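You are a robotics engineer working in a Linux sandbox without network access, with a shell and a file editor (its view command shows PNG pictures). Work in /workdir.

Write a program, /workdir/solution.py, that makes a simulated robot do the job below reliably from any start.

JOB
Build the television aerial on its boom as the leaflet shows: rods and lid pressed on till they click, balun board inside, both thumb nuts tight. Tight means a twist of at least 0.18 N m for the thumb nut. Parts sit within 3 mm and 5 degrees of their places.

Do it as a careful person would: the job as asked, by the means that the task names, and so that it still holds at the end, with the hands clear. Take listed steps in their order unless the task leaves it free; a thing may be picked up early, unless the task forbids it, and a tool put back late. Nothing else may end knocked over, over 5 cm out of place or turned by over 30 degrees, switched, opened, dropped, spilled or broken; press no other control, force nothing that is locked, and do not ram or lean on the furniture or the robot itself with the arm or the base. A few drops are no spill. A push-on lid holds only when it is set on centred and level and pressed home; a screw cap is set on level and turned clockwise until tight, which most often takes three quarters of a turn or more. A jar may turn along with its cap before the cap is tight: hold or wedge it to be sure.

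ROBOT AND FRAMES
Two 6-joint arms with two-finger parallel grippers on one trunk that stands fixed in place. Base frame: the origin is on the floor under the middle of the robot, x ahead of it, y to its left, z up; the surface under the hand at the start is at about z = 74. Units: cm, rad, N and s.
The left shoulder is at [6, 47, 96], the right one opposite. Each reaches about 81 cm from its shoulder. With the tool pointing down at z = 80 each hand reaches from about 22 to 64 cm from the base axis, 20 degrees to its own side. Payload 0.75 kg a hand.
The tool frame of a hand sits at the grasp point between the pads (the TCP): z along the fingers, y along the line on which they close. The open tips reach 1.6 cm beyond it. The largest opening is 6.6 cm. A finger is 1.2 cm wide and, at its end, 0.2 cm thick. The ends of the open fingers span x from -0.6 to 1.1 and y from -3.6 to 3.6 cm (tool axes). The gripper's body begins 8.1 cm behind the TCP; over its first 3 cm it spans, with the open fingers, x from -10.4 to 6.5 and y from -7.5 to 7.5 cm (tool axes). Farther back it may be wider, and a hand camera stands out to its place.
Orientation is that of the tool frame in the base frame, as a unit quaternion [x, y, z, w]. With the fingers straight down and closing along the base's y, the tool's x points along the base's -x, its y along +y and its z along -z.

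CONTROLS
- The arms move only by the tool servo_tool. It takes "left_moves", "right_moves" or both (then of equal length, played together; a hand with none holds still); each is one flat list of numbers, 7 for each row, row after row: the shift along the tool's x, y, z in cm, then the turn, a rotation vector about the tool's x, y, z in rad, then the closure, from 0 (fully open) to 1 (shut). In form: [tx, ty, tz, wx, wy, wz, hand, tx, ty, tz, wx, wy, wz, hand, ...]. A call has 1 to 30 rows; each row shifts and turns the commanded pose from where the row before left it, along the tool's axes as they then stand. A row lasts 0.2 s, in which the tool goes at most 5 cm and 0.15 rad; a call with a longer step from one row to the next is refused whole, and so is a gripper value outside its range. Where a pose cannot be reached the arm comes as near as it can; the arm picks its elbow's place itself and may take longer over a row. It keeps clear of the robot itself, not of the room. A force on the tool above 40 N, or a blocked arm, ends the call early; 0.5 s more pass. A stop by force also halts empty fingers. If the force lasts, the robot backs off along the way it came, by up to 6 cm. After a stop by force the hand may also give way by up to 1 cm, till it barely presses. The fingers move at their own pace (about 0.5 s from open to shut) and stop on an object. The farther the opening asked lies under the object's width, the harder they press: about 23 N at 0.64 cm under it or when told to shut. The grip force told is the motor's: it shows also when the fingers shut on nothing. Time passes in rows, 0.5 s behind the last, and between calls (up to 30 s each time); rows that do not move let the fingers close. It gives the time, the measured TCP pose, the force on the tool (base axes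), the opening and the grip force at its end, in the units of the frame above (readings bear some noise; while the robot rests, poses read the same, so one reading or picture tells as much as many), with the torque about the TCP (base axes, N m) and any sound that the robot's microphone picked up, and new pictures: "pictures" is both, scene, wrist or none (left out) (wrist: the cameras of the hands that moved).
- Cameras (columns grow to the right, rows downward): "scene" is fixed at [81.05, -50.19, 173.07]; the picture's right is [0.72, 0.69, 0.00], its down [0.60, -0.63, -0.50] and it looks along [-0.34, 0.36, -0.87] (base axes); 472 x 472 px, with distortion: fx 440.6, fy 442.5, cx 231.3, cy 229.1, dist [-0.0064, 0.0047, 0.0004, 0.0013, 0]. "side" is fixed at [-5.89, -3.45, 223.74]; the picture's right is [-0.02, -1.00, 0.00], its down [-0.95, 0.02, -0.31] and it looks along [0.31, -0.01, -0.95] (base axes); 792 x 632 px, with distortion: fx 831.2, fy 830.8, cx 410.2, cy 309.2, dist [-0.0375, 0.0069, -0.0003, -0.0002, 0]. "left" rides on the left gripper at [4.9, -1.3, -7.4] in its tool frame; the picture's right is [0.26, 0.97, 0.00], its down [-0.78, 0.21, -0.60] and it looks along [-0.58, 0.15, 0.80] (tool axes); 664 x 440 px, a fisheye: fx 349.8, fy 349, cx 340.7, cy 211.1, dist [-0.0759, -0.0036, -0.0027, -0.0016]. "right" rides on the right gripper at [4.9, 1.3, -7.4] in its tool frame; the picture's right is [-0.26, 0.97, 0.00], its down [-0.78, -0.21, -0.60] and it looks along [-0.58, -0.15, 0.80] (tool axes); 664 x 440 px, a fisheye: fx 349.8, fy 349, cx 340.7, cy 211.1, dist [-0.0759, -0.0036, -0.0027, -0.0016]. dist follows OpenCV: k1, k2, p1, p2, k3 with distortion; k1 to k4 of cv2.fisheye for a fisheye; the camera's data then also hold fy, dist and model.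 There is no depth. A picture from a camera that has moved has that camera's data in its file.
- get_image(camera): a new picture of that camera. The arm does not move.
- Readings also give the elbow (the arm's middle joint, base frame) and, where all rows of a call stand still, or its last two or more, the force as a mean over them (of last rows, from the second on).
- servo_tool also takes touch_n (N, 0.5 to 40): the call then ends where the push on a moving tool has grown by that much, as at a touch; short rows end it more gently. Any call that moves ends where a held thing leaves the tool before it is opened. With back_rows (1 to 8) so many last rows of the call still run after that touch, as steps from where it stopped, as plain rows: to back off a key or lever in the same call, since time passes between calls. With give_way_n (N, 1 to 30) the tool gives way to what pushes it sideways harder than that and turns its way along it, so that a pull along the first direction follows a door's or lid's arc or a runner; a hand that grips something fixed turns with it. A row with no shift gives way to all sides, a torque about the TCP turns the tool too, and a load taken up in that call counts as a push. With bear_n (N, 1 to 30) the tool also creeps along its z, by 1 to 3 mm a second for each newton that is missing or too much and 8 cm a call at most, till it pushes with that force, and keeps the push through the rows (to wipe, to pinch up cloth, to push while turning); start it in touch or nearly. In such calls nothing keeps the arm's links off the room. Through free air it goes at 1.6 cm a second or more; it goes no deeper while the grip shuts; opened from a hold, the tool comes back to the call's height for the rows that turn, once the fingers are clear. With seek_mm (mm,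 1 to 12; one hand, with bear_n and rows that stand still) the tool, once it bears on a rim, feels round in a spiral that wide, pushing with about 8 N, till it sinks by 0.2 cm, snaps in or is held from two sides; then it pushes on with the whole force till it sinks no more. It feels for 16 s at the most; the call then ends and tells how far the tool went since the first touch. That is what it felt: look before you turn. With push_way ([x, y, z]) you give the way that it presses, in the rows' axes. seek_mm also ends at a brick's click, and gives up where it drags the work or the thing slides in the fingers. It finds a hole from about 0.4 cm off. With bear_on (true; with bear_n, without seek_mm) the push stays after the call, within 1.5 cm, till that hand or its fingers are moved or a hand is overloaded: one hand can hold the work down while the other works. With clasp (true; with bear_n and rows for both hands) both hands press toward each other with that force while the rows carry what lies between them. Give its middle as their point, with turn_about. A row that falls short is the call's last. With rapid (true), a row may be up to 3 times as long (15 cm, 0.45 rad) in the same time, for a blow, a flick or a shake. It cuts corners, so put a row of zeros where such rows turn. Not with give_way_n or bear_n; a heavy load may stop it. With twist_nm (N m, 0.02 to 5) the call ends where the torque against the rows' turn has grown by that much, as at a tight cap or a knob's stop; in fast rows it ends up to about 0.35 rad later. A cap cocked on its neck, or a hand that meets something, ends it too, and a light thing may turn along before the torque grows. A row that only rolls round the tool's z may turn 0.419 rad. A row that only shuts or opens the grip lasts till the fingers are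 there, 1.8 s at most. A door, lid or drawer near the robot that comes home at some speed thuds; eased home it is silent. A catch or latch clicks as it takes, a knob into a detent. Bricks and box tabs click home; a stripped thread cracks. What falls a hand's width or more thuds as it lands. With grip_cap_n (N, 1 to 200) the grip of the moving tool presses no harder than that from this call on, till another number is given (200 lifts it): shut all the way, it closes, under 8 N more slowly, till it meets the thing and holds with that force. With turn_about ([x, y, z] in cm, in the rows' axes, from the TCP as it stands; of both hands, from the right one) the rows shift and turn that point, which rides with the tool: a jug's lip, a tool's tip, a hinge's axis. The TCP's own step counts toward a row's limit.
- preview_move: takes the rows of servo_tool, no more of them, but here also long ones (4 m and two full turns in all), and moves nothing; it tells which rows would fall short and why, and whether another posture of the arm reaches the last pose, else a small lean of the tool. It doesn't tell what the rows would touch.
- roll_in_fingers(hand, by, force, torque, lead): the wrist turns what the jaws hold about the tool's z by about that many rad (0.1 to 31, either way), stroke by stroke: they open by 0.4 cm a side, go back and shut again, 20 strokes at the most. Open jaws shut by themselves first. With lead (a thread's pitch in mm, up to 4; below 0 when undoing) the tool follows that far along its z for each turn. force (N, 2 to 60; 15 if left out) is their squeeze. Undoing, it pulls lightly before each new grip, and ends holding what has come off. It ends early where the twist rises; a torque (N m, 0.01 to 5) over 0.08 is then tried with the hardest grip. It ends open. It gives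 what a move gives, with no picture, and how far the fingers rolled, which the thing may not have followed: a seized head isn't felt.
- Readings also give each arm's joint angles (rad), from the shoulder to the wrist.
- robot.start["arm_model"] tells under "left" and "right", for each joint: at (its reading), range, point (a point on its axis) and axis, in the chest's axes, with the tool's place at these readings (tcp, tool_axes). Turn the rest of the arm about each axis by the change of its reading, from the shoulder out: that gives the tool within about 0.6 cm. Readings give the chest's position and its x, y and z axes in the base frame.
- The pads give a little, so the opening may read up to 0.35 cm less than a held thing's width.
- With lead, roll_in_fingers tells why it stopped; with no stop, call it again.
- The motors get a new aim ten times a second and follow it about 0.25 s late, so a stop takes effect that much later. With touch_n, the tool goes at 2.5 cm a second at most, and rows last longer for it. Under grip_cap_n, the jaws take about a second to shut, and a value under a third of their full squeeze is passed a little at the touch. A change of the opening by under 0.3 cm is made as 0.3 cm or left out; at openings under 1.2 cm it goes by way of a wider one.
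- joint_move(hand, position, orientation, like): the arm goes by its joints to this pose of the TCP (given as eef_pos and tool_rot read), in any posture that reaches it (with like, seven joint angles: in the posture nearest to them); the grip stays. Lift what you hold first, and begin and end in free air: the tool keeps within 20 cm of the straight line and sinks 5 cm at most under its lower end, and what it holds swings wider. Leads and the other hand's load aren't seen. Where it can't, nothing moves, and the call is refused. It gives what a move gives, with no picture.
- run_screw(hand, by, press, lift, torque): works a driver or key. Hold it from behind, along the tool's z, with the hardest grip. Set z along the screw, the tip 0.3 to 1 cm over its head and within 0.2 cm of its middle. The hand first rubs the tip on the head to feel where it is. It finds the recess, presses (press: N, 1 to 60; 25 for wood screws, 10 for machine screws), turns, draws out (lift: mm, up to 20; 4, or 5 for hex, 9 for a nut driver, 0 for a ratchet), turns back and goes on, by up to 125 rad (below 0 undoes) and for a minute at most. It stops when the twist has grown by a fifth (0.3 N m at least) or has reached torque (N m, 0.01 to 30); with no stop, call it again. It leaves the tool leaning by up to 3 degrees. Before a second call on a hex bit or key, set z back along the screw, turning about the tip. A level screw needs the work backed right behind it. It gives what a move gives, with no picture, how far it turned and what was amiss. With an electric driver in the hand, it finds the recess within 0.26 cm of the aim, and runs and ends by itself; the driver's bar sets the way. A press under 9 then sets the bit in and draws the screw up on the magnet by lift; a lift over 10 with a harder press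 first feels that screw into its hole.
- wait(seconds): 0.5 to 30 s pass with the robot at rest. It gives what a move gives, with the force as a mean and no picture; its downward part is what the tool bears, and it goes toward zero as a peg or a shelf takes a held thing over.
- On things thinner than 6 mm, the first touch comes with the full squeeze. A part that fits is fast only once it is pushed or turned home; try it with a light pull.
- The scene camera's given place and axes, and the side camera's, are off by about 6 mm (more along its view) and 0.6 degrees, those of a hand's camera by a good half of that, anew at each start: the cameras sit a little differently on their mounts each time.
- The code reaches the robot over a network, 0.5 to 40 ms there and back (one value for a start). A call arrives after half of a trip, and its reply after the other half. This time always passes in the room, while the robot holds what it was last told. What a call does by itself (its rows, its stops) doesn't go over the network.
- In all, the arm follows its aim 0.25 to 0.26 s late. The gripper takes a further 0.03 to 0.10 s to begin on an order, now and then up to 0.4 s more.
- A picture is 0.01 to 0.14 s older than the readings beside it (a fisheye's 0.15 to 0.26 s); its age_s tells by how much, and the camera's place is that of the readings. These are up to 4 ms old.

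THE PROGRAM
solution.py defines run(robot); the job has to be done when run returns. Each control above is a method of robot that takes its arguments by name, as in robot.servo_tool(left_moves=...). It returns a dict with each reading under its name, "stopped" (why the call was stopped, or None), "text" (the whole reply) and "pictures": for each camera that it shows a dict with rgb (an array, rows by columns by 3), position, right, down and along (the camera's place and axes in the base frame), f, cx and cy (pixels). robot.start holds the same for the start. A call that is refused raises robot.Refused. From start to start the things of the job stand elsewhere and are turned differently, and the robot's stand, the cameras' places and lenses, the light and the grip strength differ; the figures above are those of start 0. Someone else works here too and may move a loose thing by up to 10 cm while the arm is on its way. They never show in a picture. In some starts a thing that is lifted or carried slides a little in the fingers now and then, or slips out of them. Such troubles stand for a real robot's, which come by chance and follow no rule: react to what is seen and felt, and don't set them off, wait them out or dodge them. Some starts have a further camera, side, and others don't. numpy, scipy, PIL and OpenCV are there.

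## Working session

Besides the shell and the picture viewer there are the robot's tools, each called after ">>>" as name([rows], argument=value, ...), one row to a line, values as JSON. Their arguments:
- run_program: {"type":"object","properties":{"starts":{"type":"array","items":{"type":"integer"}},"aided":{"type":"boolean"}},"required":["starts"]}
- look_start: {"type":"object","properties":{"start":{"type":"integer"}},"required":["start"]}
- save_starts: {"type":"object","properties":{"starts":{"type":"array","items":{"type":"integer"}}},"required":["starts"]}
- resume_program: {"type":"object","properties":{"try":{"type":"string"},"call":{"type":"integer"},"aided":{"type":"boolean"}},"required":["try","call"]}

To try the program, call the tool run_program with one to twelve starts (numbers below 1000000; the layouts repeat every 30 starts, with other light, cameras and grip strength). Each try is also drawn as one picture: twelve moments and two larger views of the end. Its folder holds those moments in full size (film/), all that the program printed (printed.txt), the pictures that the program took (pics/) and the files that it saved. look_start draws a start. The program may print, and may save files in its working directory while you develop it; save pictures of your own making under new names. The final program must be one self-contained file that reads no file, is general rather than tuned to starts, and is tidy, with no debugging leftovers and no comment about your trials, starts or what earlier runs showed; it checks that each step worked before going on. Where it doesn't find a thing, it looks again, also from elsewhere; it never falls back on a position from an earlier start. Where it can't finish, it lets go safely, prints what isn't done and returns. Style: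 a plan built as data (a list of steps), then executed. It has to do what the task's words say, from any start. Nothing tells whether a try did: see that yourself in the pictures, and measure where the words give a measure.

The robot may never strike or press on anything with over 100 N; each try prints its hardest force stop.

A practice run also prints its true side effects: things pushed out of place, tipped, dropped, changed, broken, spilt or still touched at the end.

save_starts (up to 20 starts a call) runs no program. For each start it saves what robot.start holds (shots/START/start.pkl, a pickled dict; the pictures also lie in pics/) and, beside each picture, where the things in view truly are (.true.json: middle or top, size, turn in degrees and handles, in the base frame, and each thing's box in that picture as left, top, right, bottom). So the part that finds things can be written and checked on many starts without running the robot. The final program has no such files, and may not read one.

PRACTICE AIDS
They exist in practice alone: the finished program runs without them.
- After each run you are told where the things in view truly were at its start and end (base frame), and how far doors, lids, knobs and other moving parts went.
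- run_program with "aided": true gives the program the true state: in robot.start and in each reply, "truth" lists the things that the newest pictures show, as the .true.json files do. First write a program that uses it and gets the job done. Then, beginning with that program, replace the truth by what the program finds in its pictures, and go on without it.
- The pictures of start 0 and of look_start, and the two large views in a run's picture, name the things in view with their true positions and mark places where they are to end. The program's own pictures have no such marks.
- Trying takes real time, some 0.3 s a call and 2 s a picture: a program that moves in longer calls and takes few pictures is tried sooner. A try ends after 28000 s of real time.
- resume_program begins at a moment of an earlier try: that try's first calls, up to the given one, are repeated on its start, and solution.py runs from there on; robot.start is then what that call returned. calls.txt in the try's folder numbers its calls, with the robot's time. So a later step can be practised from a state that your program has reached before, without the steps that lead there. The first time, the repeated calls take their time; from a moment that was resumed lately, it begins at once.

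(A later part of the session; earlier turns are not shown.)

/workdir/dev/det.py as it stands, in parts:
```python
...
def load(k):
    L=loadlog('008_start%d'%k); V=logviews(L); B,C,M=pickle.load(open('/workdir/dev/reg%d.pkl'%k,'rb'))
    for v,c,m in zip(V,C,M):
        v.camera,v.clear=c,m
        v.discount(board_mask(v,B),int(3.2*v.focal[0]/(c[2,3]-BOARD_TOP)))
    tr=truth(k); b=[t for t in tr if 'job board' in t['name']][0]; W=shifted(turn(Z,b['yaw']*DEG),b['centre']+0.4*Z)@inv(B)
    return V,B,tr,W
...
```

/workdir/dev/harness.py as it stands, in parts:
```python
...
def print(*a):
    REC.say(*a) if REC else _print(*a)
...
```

>>> run_program(starts=[2020,2021,2022,2023,2024,2025,2026,2028])

```text
start 2020: the program ran to its end; ended at 1466 s after 741 calls; force stops 0; side effects: none; picture: runs/035_start2020/film.png
truly, at the start (base frame, cm): dipole middle [50.5, 36.9, 76.2], turned -90.0 degrees; balun board middle [35.8, 48.4, 75.7], turned -164.0 degrees; reflector grid middle [49.0, -32.3, 80.2], turned -90.0 degrees; short director rod middle [37.2, 19.0, 75.7], turned 2.0 degrees; short director rod middle [30.1, 13.0, 75.7], turned -178.0 degrees; short director rod middle [36.2, -12.0, 75.7], turned -20.0 degrees; short director rod middle [33.0, -42.0, 75.7], turned 7.0 degrees; long director rod middle [59.7, 22.5, 76.3], turned 0.0 degrees; long director rod middle [67.2, -22.5, 75.0], turned 0.0 degrees; long director rod middle [55.7, -12.3, 75.7], turned -5.0 degrees; long director rod middle [61.6, -40.7, 75.7], turned -115.0 degrees; dipole lid middle [30.2, 36.1, 76.1], turned 70.0 degrees; thumb nut middle [43.1, -46.4, 75.7], turned -92.0 degrees; thumb nut middle [31.4, -27.4, 76.1], turned 106.0 degrees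; aerial boom middle [46.0, 2.5, 80.0], turned -90.0 degrees; blue job board middle [46.0, 2.5, 74.4], turned -90.0 degrees
truly, at the end (base frame, cm): dipole middle [45.9, -11.6, 83.7], turned -90.0 degrees; balun board middle [46.0, -9.9, 85.2], turned 90.0 degrees; reflector grid middle [45.8, -21.0, 83.5], turned -90.0 degrees; short director rod middle [46.0, 23.4, 83.9], turned 90.0 degrees; short director rod middle [46.1, 28.0, 83.9], turned 90.0 degrees; short director rod middle [46.0, 18.8, 83.9], turned 90.0 degrees; short director rod middle [46.0, 14.2, 83.9], turned 90.0 degrees; long director rod middle [46.0, 9.6, 83.9], turned 90.0 degrees; long director rod middle [46.0, 5.0, 83.9], turned 90.0 degrees; long director rod middle [45.9, 0.4, 83.9], turned 90.0 degrees; long director rod middle [45.9, -4.2, 83.9], turned 90.0 degrees; dipole lid middle [45.9, -10.0, 85.7], turned 90.0 degrees; thumb nut middle [45.8, -23.2, 85.8], turned 68.0 degrees; thumb nut middle [45.9, -14.5, 85.8], turned 53.0 degrees
truly, parts that move: brown mailer right inner wall turns from 90 (shut) to 0 (open) degrees: 0 at the start, 0 to 0 on the way, 0 at the end

start 2021: the program ran to its end; ended at 1543 s after 767 calls; force stops 0; side effects: none; picture: runs/035_start2021/film.png
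truly, at the start (base frame, cm): dipole middle [50.5, 36.9, 76.2], turned -90.0 degrees; balun board middle [50.8, 48.7, 75.6], turned 9.0 degrees; reflector grid middle [49.0, -32.3, 80.2], turned -90.0 degrees; short director rod middle [33.6, 26.3, 75.7], turned -115.0 degrees; short director rod middle [35.8, 14.4, 75.7], turned 22.0 degrees; short director rod middle [33.7, -14.6, 75.7], turned -99.0 degrees; short director rod middle [33.0, -40.8, 75.7], turned -121.0 degrees; long director rod middle [58.9, 30.2, 75.7], turned 88.0 degrees; long director rod middle [53.0, -6.5, 75.7], turned -5.0 degrees; long director rod middle [53.4, 15.8, 75.7], turned -15.0 degrees; long director rod middle [57.9, -42.6, 75.7], turned -90.0 degrees; dipole lid middle [33.2, 35.0, 76.1], turned -95.0 degrees; thumb nut middle [25.5, -23.5, 75.3], turned 137.0 degrees; thumb nut middle [37.6, -7.6, 76.1], turned 54.0 degrees; aerial boom middle [46.0, 2.5, 80.0], turned -90.0 degrees; blue job board middle [46.0, 2.5, 74.4], turned -90.0 degrees
truly, at the end (base frame, cm): dipole middle [46.0, -11.5, 83.7], turned -90.0 degrees; balun board middle [46.0, -10.0, 85.2], turned -90.0 degrees; reflector grid middle [45.9, -21.0, 83.5], turned -90.0 degrees; short director rod middle [46.0, 28.0, 83.9], turned 90.0 degrees; short director rod middle [46.0, 18.8, 83.9], turned 90.0 degrees; short director rod middle [46.0, 23.4, 83.9], turned 90.0 degrees; short director rod middle [46.0, 14.2, 83.9], turned 90.0 degrees; long director rod middle [46.0, 9.6, 83.9], turned 90.0 degrees; long director rod middle [46.0, 5.0, 83.9], turned 90.0 degrees; long director rod middle [46.0, 0.4, 83.9], turned 90.0 degrees; long director rod middle [46.0, -4.2, 83.9], turned 90.0 degrees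; dipole lid middle [46.0, -9.9, 85.7], turned 90.0 degrees; thumb nut middle [45.9, -14.5, 85.8], turned -114.0 degrees; thumb nut middle [45.9, -23.2, 85.8], turned 41.0 degrees
truly, parts that move: brown mailer right inner wall turns from 90 (shut) to 0 (open) degrees: 0 at the start, 0 to 0 on the way, 0 at the end
press on the four long rods: the long rod is not where it lay

start 2022: the program ran to its end; ended at 1554 s after 743 calls; force stops 0; side effects: none; picture: runs/035_start2022/film.png
truly, at the start (base frame, cm): dipole middle [50.5, 36.9, 76.2], turned -90.0 degrees; balun board middle [50.3, 48.7, 75.7], turned 47.0 degrees; reflector grid middle [49.0, -32.3, 80.2], turned -90.0 degrees; short director rod middle [34.6, 19.9, 75.7], turned -50.0 degrees; short director rod middle [33.7, -1.3, 75.7], turned 161.0 degrees; short director rod middle [38.9, 5.3, 75.7], turned 177.0 degrees; short director rod middle [53.0, -43.1, 75.5], turned -89.0 degrees; long director rod middle [57.2, 26.0, 75.7], turned -51.0 degrees; long director rod middle [56.1, 9.9, 75.7], turned 149.0 degrees; long director rod middle [55.3, -6.3, 75.7], turned 167.0 degrees; long director rod middle [54.0, -38.0, 76.3], turned 90.0 degrees; dipole lid middle [30.8, 45.1, 76.1], turned 32.0 degrees; thumb nut middle [25.9, -25.1, 75.7], turned 163.0 degrees; thumb nut middle [37.6, -13.4, 76.1], turned -47.0 degrees; aerial boom middle [46.0, 2.5, 80.0], turned -90.0 degrees; blue job board middle [46.0, 2.5, 74.4], turned -90.0 degrees
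truly, at the end (base frame, cm): dipole middle [45.9, -11.7, 83.7], turned -90.0 degrees; balun board middle [46.0, -10.0, 85.2], turned -90.0 degrees; reflector grid middle [46.0, -21.0, 83.5], turned -90.0 degrees; short director rod middle [46.0, 18.8, 83.9], turned 90.0 degrees; short director rod middle [46.0, 23.4, 83.9], turned 90.0 degrees; short director rod middle [46.0, 14.2, 83.9], turned 90.0 degrees; short director rod middle [46.1, 28.0, 83.9], turned 90.0 degrees; long director rod middle [46.0, 5.0, 83.9], turned 90.0 degrees; long director rod middle [46.0, 9.6, 83.9], turned 90.0 degrees; long director rod middle [46.0, 0.4, 83.9], turned 90.0 degrees; long director rod middle [46.0, -4.2, 83.9], turned -90.0 degrees; dipole lid middle [45.9, -10.1, 85.7], turned -90.0 degrees; thumb nut middle [45.9, -23.2, 85.8], turned -5.0 degrees; thumb nut middle [45.9, -14.5, 85.8], turned 55.0 degrees
truly, parts that move: brown mailer right inner wall turns from 90 (shut) to 0 (open) degrees: 0 at the start, 0 to 0 on the way, 0 at the end
press on the four short rods: the short rod is not where it lay
press on the four short rods: stopped in row 5 (left hand): the held thing left the tool; the commanded pose is now the measured one
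tighten the reflector's thumb nut: the thumb nut lies differently

start 2023: the program ran to its end; ended at 1534 s after 745 calls; force stops 2, the hardest at 46 N; side effects: none; picture: runs/035_start2023/film.png
truly, at the start (base frame, cm): dipole middle [50.1, 31.6, 76.2], turned 118.0 degrees; balun board middle [28.5, 9.5, 75.8], turned -67.0 degrees; reflector grid middle [49.0, -42.3, 80.2], turned -90.0 degrees; short director rod middle [36.2, 12.4, 75.7], turned -175.0 degrees; short director rod middle [31.5, -9.8, 75.7], turned 111.0 degrees; short director rod middle [30.3, -28.5, 75.7], turned 168.0 degrees; short director rod middle [33.2, -53.1, 75.6], turned -90.0 degrees; long director rod middle [55.2, 13.3, 75.7], turned 24.0 degrees; long director rod middle [59.7, -5.5, 76.3], turned 0.0 degrees; long director rod middle [62.3, -23.5, 75.7], turned -1.0 degrees; long director rod middle [54.0, -48.0, 76.3], turned 90.0 degrees; dipole lid middle [37.0, -1.0, 76.1], turned -114.0 degrees; thumb nut middle [30.6, -42.3, 76.1], turned 72.0 degrees; thumb nut middle [47.5, -54.6, 75.3], turned -71.0 degrees; aerial boom middle [46.0, -7.5, 80.0], turned -90.0 degrees; blue job board middle [46.0, -7.5, 74.4], turned -90.0 degrees
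truly, at the end (base frame, cm): dipole middle [45.9, -21.7, 83.7], turned -90.0 degrees; balun board middle [45.9, -20.0, 85.2], turned -90.0 degrees; reflector grid middle [45.9, -31.1, 83.5], turned -90.0 degrees; short director rod middle [46.0, 18.0, 83.9], turned 90.0 degrees; short director rod middle [46.0, 8.8, 83.9], turned 90.0 degrees; short director rod middle [46.0, 4.2, 83.9], turned 90.0 degrees; short director rod middle [46.0, 13.4, 83.9], turned 90.0 degrees; long director rod middle [46.0, -0.4, 83.9], turned 90.0 degrees; long director rod middle [46.0, -5.0, 83.9], turned 89.0 degrees; long director rod middle [46.0, -9.6, 83.9], turned 90.0 degrees; long director rod middle [46.0, -14.2, 83.9], turned -90.0 degrees; dipole lid middle [45.9, -20.1, 85.7], turned 90.0 degrees; thumb nut middle [45.9, -24.5, 85.8], turned 38.0 degrees; thumb nut middle [45.9, -33.2, 85.8], turned 24.0 degrees
press on the four long rods: stopped in row 23 (right hand): the force on the tool passed its limit at 44 N (the readings are from after the stop); the commanded pose is now the measured one
press on the four long rods: could not set the long rod down
press on the four long rods: the long rod has slid too far in the fingers
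press on the four long rods: the long rod lies differently

start 2024: the program ran to its end; ended at 1504 s after 749 calls; force stops 0; side effects: none; picture: runs/035_start2024/film.png
truly, at the start (base frame, cm): dipole middle [50.5, 36.9, 76.2], turned -90.0 degrees; balun board middle [32.4, 47.3, 75.9], turned -177.0 degrees; reflector grid middle [49.0, -32.3, 80.2], turned -90.0 degrees; short director rod middle [30.6, 24.8, 75.7], turned 29.0 degrees; short director rod middle [30.6, 0.1, 75.7], turned 101.0 degrees; short director rod middle [31.5, -14.1, 75.7], turned 60.0 degrees; short director rod middle [32.2, -43.6, 75.5], turned -90.0 degrees; long director rod middle [61.2, 11.2, 75.7], turned 173.0 degrees; long director rod middle [53.4, 9.4, 75.7], turned -13.0 degrees; long director rod middle [54.1, -17.9, 75.7], turned 178.0 degrees; long director rod middle [50.8, -44.2, 75.3], turned -93.0 degrees; dipole lid middle [49.8, 47.2, 76.1], turned -76.0 degrees; thumb nut middle [42.9, -46.3, 75.7], turned -76.0 degrees; thumb nut middle [37.0, -25.2, 76.1], turned 93.0 degrees; aerial boom middle [46.0, 2.5, 80.0], turned -90.0 degrees; blue job board middle [46.0, 2.5, 74.4], turned -90.0 degrees
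truly, at the end (base frame, cm): dipole middle [46.0, -11.6, 83.7], turned -90.0 degrees; balun board middle [46.0, -10.0, 85.2], turned -90.0 degrees; reflector grid middle [46.0, -21.0, 83.5], turned -90.0 degrees; short director rod middle [46.0, 28.0, 83.9], turned 90.0 degrees; short director rod middle [46.0, 18.8, 83.9], turned 90.0 degrees; short director rod middle [46.0, 23.4, 83.9], turned 90.0 degrees; short director rod middle [46.0, 14.2, 83.9], turned 90.0 degrees; long director rod middle [46.0, 5.0, 83.9], turned 90.0 degrees; long director rod middle [46.0, 9.6, 83.9], turned 90.0 degrees; long director rod middle [46.0, 0.4, 83.9], turned 90.0 degrees; long director rod middle [46.0, -4.2, 83.9], turned 90.0 degrees; dipole lid middle [46.0, -10.1, 85.7], turned -90.0 degrees; thumb nut middle [46.0, -23.2, 85.8], turned 83.0 degrees; thumb nut middle [46.0, -14.5, 85.8], turned 81.0 degrees
truly, parts that move: brown mailer right inner wall turns from 90 (shut) to 0 (open) degrees: 0 at the start, 0 to 0 on the way, 0 at the end

start 2025: the program ran to its end; ended at 1533 s after 751 calls; force stops 0; side effects: none; picture: runs/035_start2025/film.png
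truly, at the start (base frame, cm): dipole middle [59.5, 37.6, 76.2], turned -92.0 degrees; balun board middle [43.7, 39.9, 75.9], turned 90.0 degrees; reflector grid middle [49.0, -32.3, 80.2], turned -90.0 degrees; short director rod middle [33.9, 15.6, 75.7], turned 105.0 degrees; short director rod middle [26.7, 3.2, 75.5], turned -176.0 degrees; short director rod middle [27.6, -18.6, 75.3], turned -180.0 degrees; short director rod middle [37.5, -38.0, 76.3], turned 90.0 degrees; long director rod middle [68.1, 28.8, 75.0], turned -20.0 degrees; long director rod middle [59.7, 4.5, 76.3], turned 0.0 degrees; long director rod middle [57.6, -17.4, 75.7], turned 35.0 degrees; long director rod middle [59.3, -44.7, 75.5], turned -96.0 degrees; dipole lid middle [31.4, 36.5, 76.1], turned 80.0 degrees; thumb nut middle [36.2, 4.5, 76.1], turned 178.0 degrees; thumb nut middle [28.1, -41.8, 75.5], turned -154.0 degrees; aerial boom middle [46.0, 2.5, 80.0], turned -90.0 degrees; blue job board middle [46.0, 2.5, 74.4], turned -90.0 degrees
truly, at the end (base frame, cm): dipole middle [46.0, -11.5, 83.7], turned -90.0 degrees; balun board middle [46.0, -10.0, 85.2], turned 90.0 degrees; reflector grid middle [46.0, -21.0, 83.5], turned -90.0 degrees; short director rod middle [46.0, 23.4, 83.9], turned 90.0 degrees; short director rod middle [46.0, 18.8, 83.9], turned -90.0 degrees; short director rod middle [46.0, 14.2, 83.9], turned 90.0 degrees; short director rod middle [46.0, 28.0, 83.9], turned 90.0 degrees; long director rod middle [46.0, 9.6, 83.9], turned 90.0 degrees; long director rod middle [46.0, -4.2, 83.9], turned -90.0 degrees; long director rod middle [46.0, 0.4, 83.9], turned 90.0 degrees; long director rod middle [46.0, 5.0, 83.9], turned -90.0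 degrees; dipole lid middle [46.0, -9.9, 85.7], turned -90.0 degrees; thumb nut middle [46.0, -14.5, 85.8], turned 53.0 degrees; thumb nut middle [46.0, -23.2, 85.8], turned 53.0 degrees
press on the four short rods: stopped in row 10 (left hand): the held thing left the tool; the commanded pose is now the measured one
press on the four short rods: the short rod lies differently

start 2026: the program ran to its end; ended at 1469 s after 709 calls; force stops 0; side effects: none; picture: runs/035_start2026/film.png
truly, at the start (base frame, cm): dipole middle [50.5, 36.9, 76.2], turned -90.0 degrees; balun board middle [50.8, 47.1, 75.9], turned 129.0 degrees; reflector grid middle [49.0, -32.3, 80.2], turned -90.0 degrees; short director rod middle [28.3, 26.0, 75.6], turned 166.0 degrees; short director rod middle [27.6, 0.8, 75.3], turned 180.0 degrees; short director rod middle [38.7, -15.1, 75.7], turned 179.0 degrees; short director rod middle [29.9, -40.9, 75.7], turned -35.0 degrees; long director rod middle [67.0, 27.2, 75.0], turned -6.0 degrees; long director rod middle [54.1, 0.2, 75.7], turned 9.0 degrees; long director rod middle [59.9, -20.1, 75.7], turned 10.0 degrees; long director rod middle [54.0, -38.0, 76.3], turned 90.0 degrees; dipole lid middle [44.0, 48.8, 75.9], turned 176.0 degrees; thumb nut middle [40.1, -44.2, 75.3], turned -97.0 degrees; thumb nut middle [42.5, -38.8, 76.1], turned 30.0 degrees; aerial boom middle [46.0, 2.5, 80.0], turned -90.0 degrees; blue job board middle [46.0, 2.5, 74.4], turned -90.0 degrees
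truly, at the end (base frame, cm): dipole middle [46.0, -11.6, 83.7], turned -90.0 degrees; balun board middle [45.9, -10.0, 85.2], turned 90.0 degrees; reflector grid middle [46.0, -21.0, 83.5], turned -90.0 degrees; short director rod middle [46.0, 14.2, 83.9], turned 90.0 degrees; short director rod middle [46.0, 28.0, 83.9], turned 90.0 degrees; short director rod middle [46.0, 23.4, 83.9], turned 90.0 degrees; short director rod middle [46.0, 18.8, 83.9], turned 90.0 degrees; long director rod middle [46.0, 5.0, 83.9], turned 90.0 degrees; long director rod middle [46.0, 0.4, 83.9], turned 90.0 degrees; long director rod middle [46.0, -4.2, 83.9], turned 90.0 degrees; long director rod middle [46.0, 9.6, 83.9], turned 90.0 degrees; dipole lid middle [46.0, -10.0, 85.7], turned 90.0 degrees; thumb nut middle [45.9, -23.2, 85.8], turned 53.0 degrees; thumb nut middle [46.0, -14.5, 85.8], turned 81.0 degrees
truly, parts that move: brown mailer right inner wall turns from 90 (shut) to 0 (open) degrees: 0 at the start, 0 to 0 on the way, 0 at the end
press on the four short rods: the short rod lies differently
press on the four long rods: the long rod is not where it lay

start 2028: the program ran to its end; ended at 1630 s after 809 calls; force stops 0; side effects: none; picture: runs/035_start2028/film.png
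truly, at the start (base frame, cm): dipole middle [50.5, 26.9, 76.2], turned -90.0 degrees; balun board middle [30.5, 36.3, 75.9], turned 61.0 degrees; reflector grid middle [49.0, -42.3, 80.2], turned -90.0 degrees; short director rod middle [29.7, 13.1, 75.7], turned -176.0 degrees; short director rod middle [29.9, -6.8, 75.7], turned 155.0 degrees; short director rod middle [39.3, -23.3, 75.7], turned 175.0 degrees; short director rod middle [30.4, -43.3, 75.7], turned 125.0 degrees; long director rod middle [59.7, 12.5, 76.3], turned 0.0 degrees; long director rod middle [53.3, -0.9, 75.7], turned -16.0 degrees; long director rod middle [61.4, -30.9, 75.7], turned -92.0 degrees; long director rod middle [61.4, -51.9, 75.7], turned 97.0 degrees; dipole lid middle [33.2, 25.0, 76.1], turned -95.0 degrees; thumb nut middle [34.3, -54.3, 75.4], turned -73.0 degrees; thumb nut middle [49.6, -52.0, 76.1], turned -121.0 degrees; aerial boom middle [46.0, -7.5, 80.0], turned -90.0 degrees; blue job board middle [46.0, -7.5, 74.4], turned -90.0 degrees
truly, at the end (base frame, cm): dipole middle [46.0, -21.7, 83.7], turned -90.0 degrees; balun board middle [46.1, -20.0, 85.2], turned -89.0 degrees; reflector grid middle [46.0, -31.0, 83.5], turned -90.0 degrees; short director rod middle [46.0, 8.8, 83.9], turned 90.0 degrees; short director rod middle [46.0, 18.0, 83.9], turned 90.0 degrees; short director rod middle [46.0, 13.4, 83.9], turned 90.0 degrees; short director rod middle [46.0, 4.2, 83.9], turned 90.0 degrees; long director rod middle [46.0, -9.6, 83.9], turned 90.0 degrees; long director rod middle [46.0, -14.2, 83.9], turned 90.0 degrees; long director rod middle [46.0, -0.4, 83.9], turned 90.0 degrees; long director rod middle [46.0, -5.0, 83.9], turned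 90.0 degrees; dipole lid middle [46.0, -20.1, 85.7], turned -90.0 degrees; thumb nut middle [46.0, -33.2, 85.8], turned -75.0 degrees; thumb nut middle [46.0, -24.5, 85.8], turned 43.0 degrees
press on the four short rods: the long rod has slid too far in the fingers
press on the four short rods: stopped in row 6 (left hand): the held thing left the tool; the commanded pose is now the measured one
set the dipole on its stud: stopped in row 5 (right hand): the held thing left the tool; the commanded pose is now the measured one
set the reflector on its stud: the reflector is not where it lay
tighten the reflector's thumb nut: the thumb nut lies differently
```

```bash
cd /workdir && for s in 2020 2021 2022 2023 2024 2025 2026 2028; do echo "== $s"; cat runs/035_start$s/printed.txt; done; ls runs/035_start2023; tail -30 runs/035_start2023/calls.txt | cut -c1-260; dmesg 2>/dev/null | tail -3
```

```text
== 2020
== 2021
press on the four long rods: the long rod is not where it lay
== 2022
press on the four short rods: the short rod is not where it lay
press on the four short rods: stopped in row 5 (left hand): the held thing left the tool; the commanded pose is now the measured one
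tighten the reflector's thumb nut: the thumb nut lies differently
== 2023
press on the four long rods: stopped in row 23 (right hand): the force on the tool passed its limit at 44 N (the readings are from after the stop); the commanded pose is now the measured one
press on the four long rods: could not set the long rod down
press on the four long rods: the long rod has slid too far in the fingers
press on the four long rods: the long rod lies differently
== 2024
== 2025
press on the four short rods: stopped in row 10 (left hand): the held thing left the tool; the commanded pose is now the measured one
press on the four short rods: the short rod lies differently
== 2026
press on the four short rods: the short rod lies differently
press on the four long rods: the long rod is not where it lay
== 2028
press on the four short rods: the long rod has slid too far in the fingers
press on the four short rods: stopped in row 6 (left hand): the held thing left the tool; the commanded pose is now the measured one
set the dipole on its stud: stopped in row 5 (right hand): the held thing left the tool; the commanded pose is now the measured one
set the reflector on its stud: the reflector is not where it lay
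tighten the reflector's thumb nut: the thumb nut lies differently
calls.txt
film
film.png
pics
printed.txt
solution.py
716 1491.6 s servo_tool
717 1492.4 s joint_move
718 1493.3 s servo_tool
719 1500.6 s servo_tool
720 1501.5 s servo_tool
721 1503.8 s servo_tool
722 1504.6 s joint_move
723 1505.5 s servo_tool
724 1511.3 s servo_tool
725 1512.2 s servo_tool
726 1513.0 s joint_move
727 1514.7 s servo_tool
728 1515.4 s joint_move
729 1516.2 s joint_move
730 1516.9 s joint_move
731 1517.8 s servo_tool
732 1518.5 s servo_tool
733 1519.2 s servo_tool
734 1520.0 s servo_tool
735 1520.7 s servo_tool
736 1521.4 s servo_tool
737 1522.1 s servo_tool
738 1522.8 s servo_tool
739 1523.5 s servo_tool
740 1524.3 s servo_tool
741 1525.0 s servo_tool
742 1525.7 s servo_tool
743 1527.0 s servo_tool
744 1527.7 s servo_tool
745 1533.6 s servo_tool
```

View /workdir/runs/035_start2023/film.png

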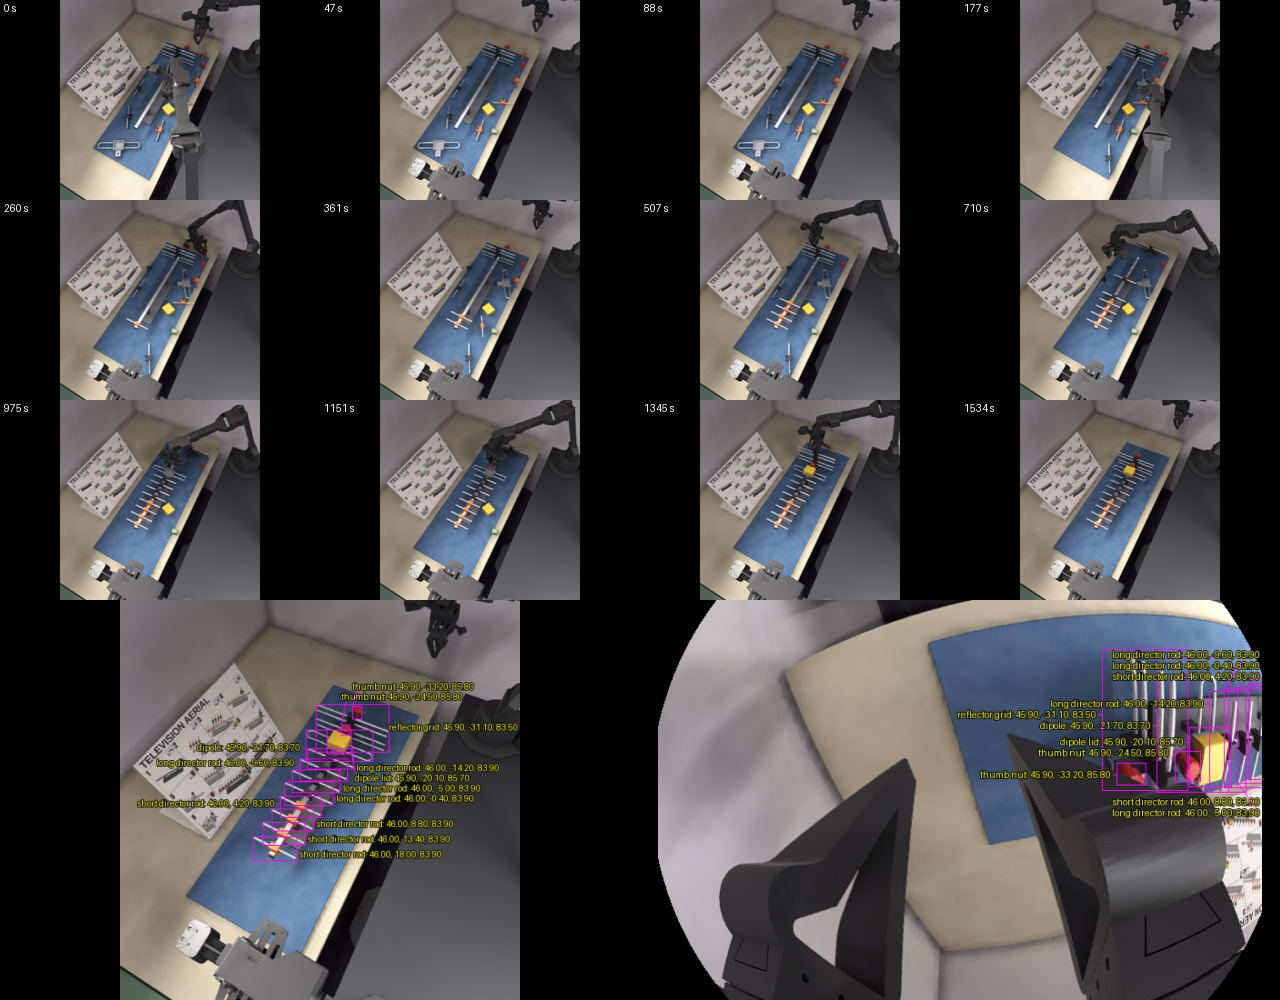

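View /workdir/runs/035_start2028/film.png

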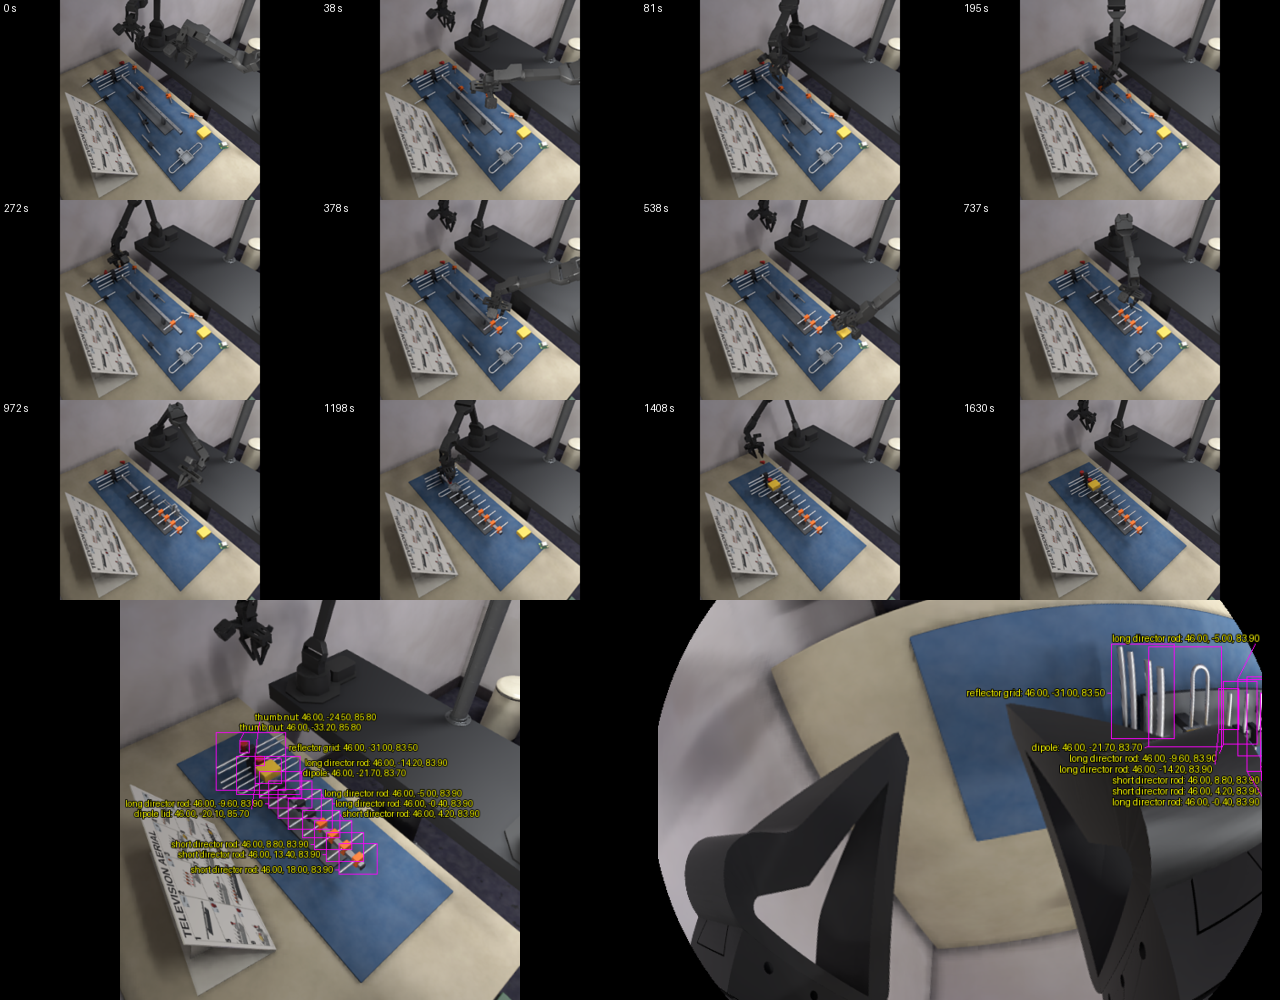

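```bash
cd /workdir && ls runs/035_start2023/pics | wc -l && ls runs/035_start2023/pics | head -400 | tr '\n' ' ' | cut -c1-5000; echo; ls runs/035_start2023/film; grep -n "could not set the" -B32 -A12 solution.py | sed -n 1,120p
```

```text
212
000_left.json 000_left.png 000_right.json 000_right.png 000_scene.json 000_scene.png 000_side.json 000_side.png 007_left.json 007_left.png 010_left.json 010_left.png 012_left.json 012_left.png 017_left.json 017_left.png 019_left.json 019_left.png 023_left.json 023_left.png 027_right.json 027_right.png 030_right.json 030_right.png 032_right.json 032_right.png 037_right.json 037_right.png 040_right.json 040_right.png 044_right.json 044_right.png 049_left.json 049_left.png 063_left.json 063_left.png 070_left.json 070_left.png 076_left.json 076_left.png 084_left.json 084_left.png 092_left.json 092_left.png 097_left.json 097_left.png 106_left.json 106_left.png 119_left.json 119_left.png 122_right.json 122_right.png 130_right.json 130_right.png 138_left.json 138_left.png 148_left.json 148_left.png 163_left.json 163_left.png 166_right.json 166_right.png 173_right.json 173_right.png 180_left.json 180_left.png 191_left.json 191_left.png 204_left.json 204_left.png 208_right.json 208_right.png 214_right.json 214_right.png 221_left.json 221_left.png 227_left.json 227_left.png 234_left.json 234_left.png 241_left.json 241_left.png 256_left.json 256_left.png 259_right.json 259_right.png 266_right.json 266_right.png 281_right.json 281_right.png 284_left.json 284_left.png 292_left.json 292_left.png 297_left.json 297_left.png 303_left.json 303_left.png 318_left.json 318_left.png 321_right.json 321_right.png 331_right.json 331_right.png 334_right.json 334_right.png 336_right.json 336_right.png 339_right.json 339_right.png 346_right.json 346_right.png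 348_right.json 348_right.png 350_right.json 350_right.png 352_right.json 352_right.png 356_right.json 356_right.png 364_right.json 364_right.png 369_right.json 369_right.png 376_right.json 376_right.png 381_right.json 381_right.png 390_right.json 390_right.png 408_right.json 408_right.png 410_right.json 410_right.png 413_right.json 413_right.png 421_right.json 421_right.png 427_right.json 427_right.png 434_right.json 434_right.png 439_right.json 439_right.png 448_right.json 448_right.png 454_right.json 454_right.png 461_right.json 461_right.png 467_right.json 467_right.png 475_right.json 475_right.png 487_right.json 487_right.png 489_right.json 489_right.png 495_right.json 495_right.png 505_right.json 505_right.png 508_right.json 508_right.png 515_right.json 515_right.png 521_right.json 521_right.png 529_right.json 529_right.png 536_right.json 536_right.png 544_right.json 544_right.png 612_right.json 612_right.png 615_right.json 615_right.png 624_right.json 624_right.png 633_right.json 633_right.png 636_right.json 636_right.png 643_right.json 643_right.png 649_right.json 649_right.png 657_right.json 657_right.png 668_right.json 668_right.png 670_right.json 670_right.png 676_right.json 676_right.png 682_right.json 682_right.png 687_right.json 687_right.png 701_right.json 701_right.png 703_right.json 703_right.png 709_right.json 709_right.png 714_right.json 714_right.png 720_right.json 720_right.png 800_right.json 800_right.png 

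00_0s.png
01_47s.png
02_88s.png
03_177s.png
04_260s.png
05_361s.png
06_507s.png
07_710s.png
08_975s.png
09_1151s.png
10_1345s.png
11_1534s.png
2033-        part = self.held
2034-        if arm.width < 0.3:
2035-            raise Setback(f'the {part.kind.name} has slipped out')
2036-        view = self.bench.picture(arm)
2037-        find = self.bench.find_hold(arm, view, part.kind, self.hold)
2038-        self.hold = find.T if find else self.hold
2039-        part.T = arm.tool @ self.hold
2040-        self.bench.look(arm, view, part)
2041-        return bool(find)
2042-
2043-    def let_go(self, arm, opening):
2044-        """Opens the fingers and draws them back."""
2045-        arm.set_opening(opening)
2046-        self.held = None
2047-        arm.line(arm.tool @ pose(-2.5 * Z), 1.5)
2048-
2049-    def aim(self, arm, target, opening):
2050-        """The tool's pose that puts the held part, as it is held now, at the target."""
2051-        T = target @ inv(self.hold)
2052-        if not self.bench.space(self.held).free(arm, arm.joints_for(T[None]), 0, opening):
2053-            raise Setback(f'the {self.held.kind.name} has slid too far in the fingers')
2054-        return T
2055-
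2056-    def set_down(self, part, hop):
2057-        arm, space = hop.arm, self.bench.space(part)
2058-        way = space.way_out(arm, hop.target @ hop.grasp.T, hop.grasp.width, (part.kind.shape, self.hold))
2059-        offset = 2 * (Z if way is None else way)
2060-        self.carry_over(arm, hop.target, offset)
2061-        T = self.aim(arm, hop.target, hop.grasp.opening)
2062-        if gap(arm.tool, shifted(T, offset))[1] > 4 * DEG:
2063-            arm.line(shifted(T, offset))
2064-        if not arm.line(raised(T, 0.05)):
2065:            raise Setback(f'could not set the {part.kind.name} down')
2066-        part.doubted = not arm.settle(T, 0.15, 2)
2067-        part.T = shifted(hop.target, ((arm.tool @ self.hold)[:3, 3] - hop.target[:3, 3]) * [1, 1, 0])
2068-        part.vetted = False
2069-        self.let_go(arm, hop.grasp.opening)
2070-
2071-    def move(self, part, hop):
2072-        self.pick(part, hop)
2073-        self.set_down(part, hop)
2074-
2075-    def empty_hand(self, failures):
2076-        """After a setback: sets down what the hand holds, or notes that it is lost.
2077-
```

```bash
cd /workdir && awk 'NR>=280 && NR<=460' runs/035_start2023/calls.txt | awk '{printf "%s %s %s | ", $1,$2,$4; if (NR%5==0) print ""}'; head -5 runs/035_start2023/calls.txt
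```

```text
280 618.5 servo_tool | 281 623.0 servo_tool | 282 623.7 servo_tool | 283 626.0 servo_tool | 284 627.3 servo_tool | 
285 628.0 joint_move | 286 628.8 joint_move | 287 629.5 joint_move | 288 630.2 joint_move | 289 631.1 servo_tool | 
290 637.1 servo_tool | 291 637.8 servo_tool | 292 639.3 joint_move | 293 640.7 servo_tool | 294 641.5 servo_tool | 
295 643.6 servo_tool | 296 644.4 servo_tool | 297 646.0 joint_move | 298 647.3 servo_tool | 299 648.0 servo_tool | 
300 653.6 servo_tool | 301 655.5 servo_tool | 302 656.4 servo_tool | 303 657.9 servo_tool | 304 663.4 servo_tool | 
305 664.1 servo_tool | 306 668.8 servo_tool | 307 669.5 servo_tool | 308 684.7 servo_tool | 309 685.4 servo_tool | 
310 690.6 servo_tool | 311 691.3 servo_tool | 312 710.4 servo_tool | 313 712.4 servo_tool | 314 713.1 servo_tool | 
315 715.6 servo_tool | 316 716.9 servo_tool | 317 717.6 joint_move | 318 718.4 joint_move | 319 719.3 servo_tool | 
320 726.5 servo_tool | 321 730.6 servo_tool | 322 731.4 servo_tool | 323 733.7 servo_tool | 324 734.6 servo_tool | 
325 735.9 servo_tool | 326 744.1 servo_tool | 327 744.8 servo_tool | 328 747.7 servo_tool | 329 749.0 servo_tool | 
330 749.8 joint_move | 331 750.7 servo_tool | 332 757.1 servo_tool | 333 757.8 servo_tool | 334 760.2 servo_tool | 
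335 761.8 servo_tool | 336 763.1 servo_tool | 337 769.1 servo_tool | 338 769.9 servo_tool | 339 772.3 servo_tool | 
340 773.6 servo_tool | 341 774.4 joint_move | 342 775.1 joint_move | 343 775.8 joint_move | 344 776.8 servo_tool | 
345 783.7 servo_tool | 346 785.4 servo_tool | 347 786.2 servo_tool | 348 787.7 servo_tool | 349 788.4 joint_move | 
350 789.2 joint_move | 351 789.9 joint_move | 352 791.5 servo_tool | 353 796.0 servo_tool | 354 796.7 servo_tool | 
355 797.5 joint_move | 356 798.2 joint_move | 357 799.0 joint_move | 358 800.4 servo_tool | 359 801.7 servo_tool | 
360 803.0 servo_tool | 361 804.3 servo_tool | 362 805.3 servo_tool | 363 806.6 servo_tool | 364 807.3 servo_tool | 
365 812.6 servo_tool | 366 813.3 servo_tool | 367 823.3 servo_tool | 368 826.4 servo_tool | 369 827.2 servo_tool | 
370 829.7 servo_tool | 371 830.5 joint_move | 372 831.8 servo_tool | 373 832.5 joint_move | 374 833.5 servo_tool | 
375 838.5 servo_tool | 376 839.2 servo_tool | 377 841.2 servo_tool | 378 842.0 joint_move | 379 842.9 servo_tool | 
380 844.2 servo_tool | 381 851.7 servo_tool | 382 852.4 servo_tool | 383 855.0 servo_tool | 384 855.7 joint_move | 
385 857.0 servo_tool | 386 857.7 joint_move | 387 858.7 servo_tool | 388 864.6 servo_tool | 389 865.4 servo_tool | 
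390 867.5 servo_tool | 391 868.4 servo_tool | 392 869.8 servo_tool | 393 873.7 servo_tool | 394 874.4 servo_tool | 
395 876.9 servo_tool | 396 878.2 servo_tool | 397 879.0 joint_move | 398 879.7 joint_move | 399 880.6 servo_tool | 
400 887.5 servo_tool | 401 889.2 servo_tool | 402 889.9 servo_tool | 403 891.9 servo_tool | 404 892.6 joint_move | 
405 893.3 servo_tool | 406 894.6 servo_tool | 407 898.9 servo_tool | 408 899.6 servo_tool | 409 901.5 servo_tool | 
410 902.8 servo_tool | 411 903.5 joint_move | 412 904.2 joint_move | 413 905.2 servo_tool | 414 911.0 servo_tool | 
415 911.8 servo_tool | 416 913.8 servo_tool | 417 914.6 joint_move | 418 915.3 servo_tool | 419 916.6 servo_tool | 
420 922.2 servo_tool | 421 923.0 servo_tool | 422 925.2 servo_tool | 423 926.5 servo_tool | 424 927.2 joint_move | 
425 928.0 joint_move | 426 928.9 servo_tool | 427 933.5 servo_tool | 428 934.3 servo_tool | 429 935.5 servo_tool | 
430 937.0 servo_tool | 431 938.0 servo_tool | 432 938.7 joint_move | 433 940.2 servo_tool | 434 944.5 servo_tool | 
435 945.9 servo_tool | 436 947.2 servo_tool | 437 948.5 servo_tool | 438 949.4 servo_tool | 439 950.7 servo_tool | 
440 951.5 servo_tool | 441 955.1 servo_tool | 442 955.8 servo_tool | 443 959.1 servo_tool | 444 959.9 joint_move | 
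445 961.2 servo_tool | 446 962.1 servo_tool | 447 968.2 servo_tool | 448 968.9 servo_tool | 449 970.6 servo_tool | 
450 971.3 joint_move | 451 972.1 joint_move | 452 973.4 servo_tool | 453 974.9 servo_tool | 454 976.2 servo_tool | 
455 977.2 servo_tool | 456 978.5 servo_tool | 457 979.2 servo_tool | 458 990.2 servo_tool | 459 991.9 servo_tool | 
460 992.6 servo_tool | 1 1.2 s joint_move
2 2.8 s servo_tool
3 3.5 s joint_move
4 6.8 s servo_tool
5 9.8 s servo_tool
```

```bash
cd /workdir && mkdir -p pics && cat > dev/fm.py <<'E'
import sys, json, cv2, numpy as np
run=sys.argv[1]; names=sys.argv[2].split(',')
s=float(sys.argv[3]) if len(sys.argv)>3 else 0.65
c=int(sys.argv[4]) if len(sys.argv)>4 else 3
import glob
ims=[]
for n in names:
    f=glob.glob(f'runs/{run}/pics/{int(n):03d}_*.png')[0]
    im=cv2.imread(f); j=json.load(open(f[:-4]+'.json'))
    im=cv2.resize(im,None,fx=s,fy=s,interpolation=cv2.INTER_AREA)
    cv2.putText(im,f.split('/')[-1],(5,16),0,0.55,(0,255,255),1)
    print(f.split('/')[-1], np.round(j['position'],1), np.round(j['along'],2), j.get('t'))
    ims.append(im)
while len(ims)%c: ims.append(np.zeros_like(ims[0]))
cv2.imwrite('pics/m.png',np.vstack([np.hstack(ims[i:i+c]) for i in range(0,len(ims),c)]))
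E
cat runs/035_start2023/pics/336_right.json; echo; python3 dev/fm.py 035_start2023 321,331,334,336,339,346,348,350,352,356,364,369
```

```text
{"position": [40.4, -49.04, 90.32], "right": [0.4978, 0.8451, 0.195], "down": [0.7185, -0.5278, 0.4531], "along": [0.4859, -0.0854, -0.8699], "f": 349.8, "cx": 340.7, "cy": 211.1, "fy": 349.0, "dist": [-0.0759, -0.0036, -0.0027, -0.0016], "model": "fisheye", "age_s": 0.224}
321_right.png [57.  -5.2 91. ] [ 0.13 -0.45 -0.88] None
331_right.png [ 39.6 -49.5  90.2] [ 0.45 -0.09 -0.89] None
334_right.png [ 39.9 -49.1  90.2] [ 0.48 -0.09 -0.87] None
336_right.png [ 40.4 -49.   90.3] [ 0.49 -0.09 -0.87] None
339_right.png [ 40.4 -50.4  90. ] [ 0.49 -0.12 -0.86] None
346_right.png [ 46.1 -41.6 103.5] [ 0.38  0.08 -0.92] None
348_right.png [ 47.9 -35.2 103.2] [-0.03 -0.43 -0.9 ] None
350_right.png [ 51.1 -18.9  98.6] [ 0.46  0.57 -0.68] None
352_right.png [ 48.6  -7.  101.8] [ 0.4  -0.21 -0.89] None
356_right.png [ 63.2 -23.6  90.5] [-0.36  0.12 -0.92] None
364_right.png [ 54.8 -37.   87.4] [-0.25 -0.42 -0.87] None
369_right.png [ 53.1 -33.9  89. ] [ 0.19 -0.16 -0.97] None
```

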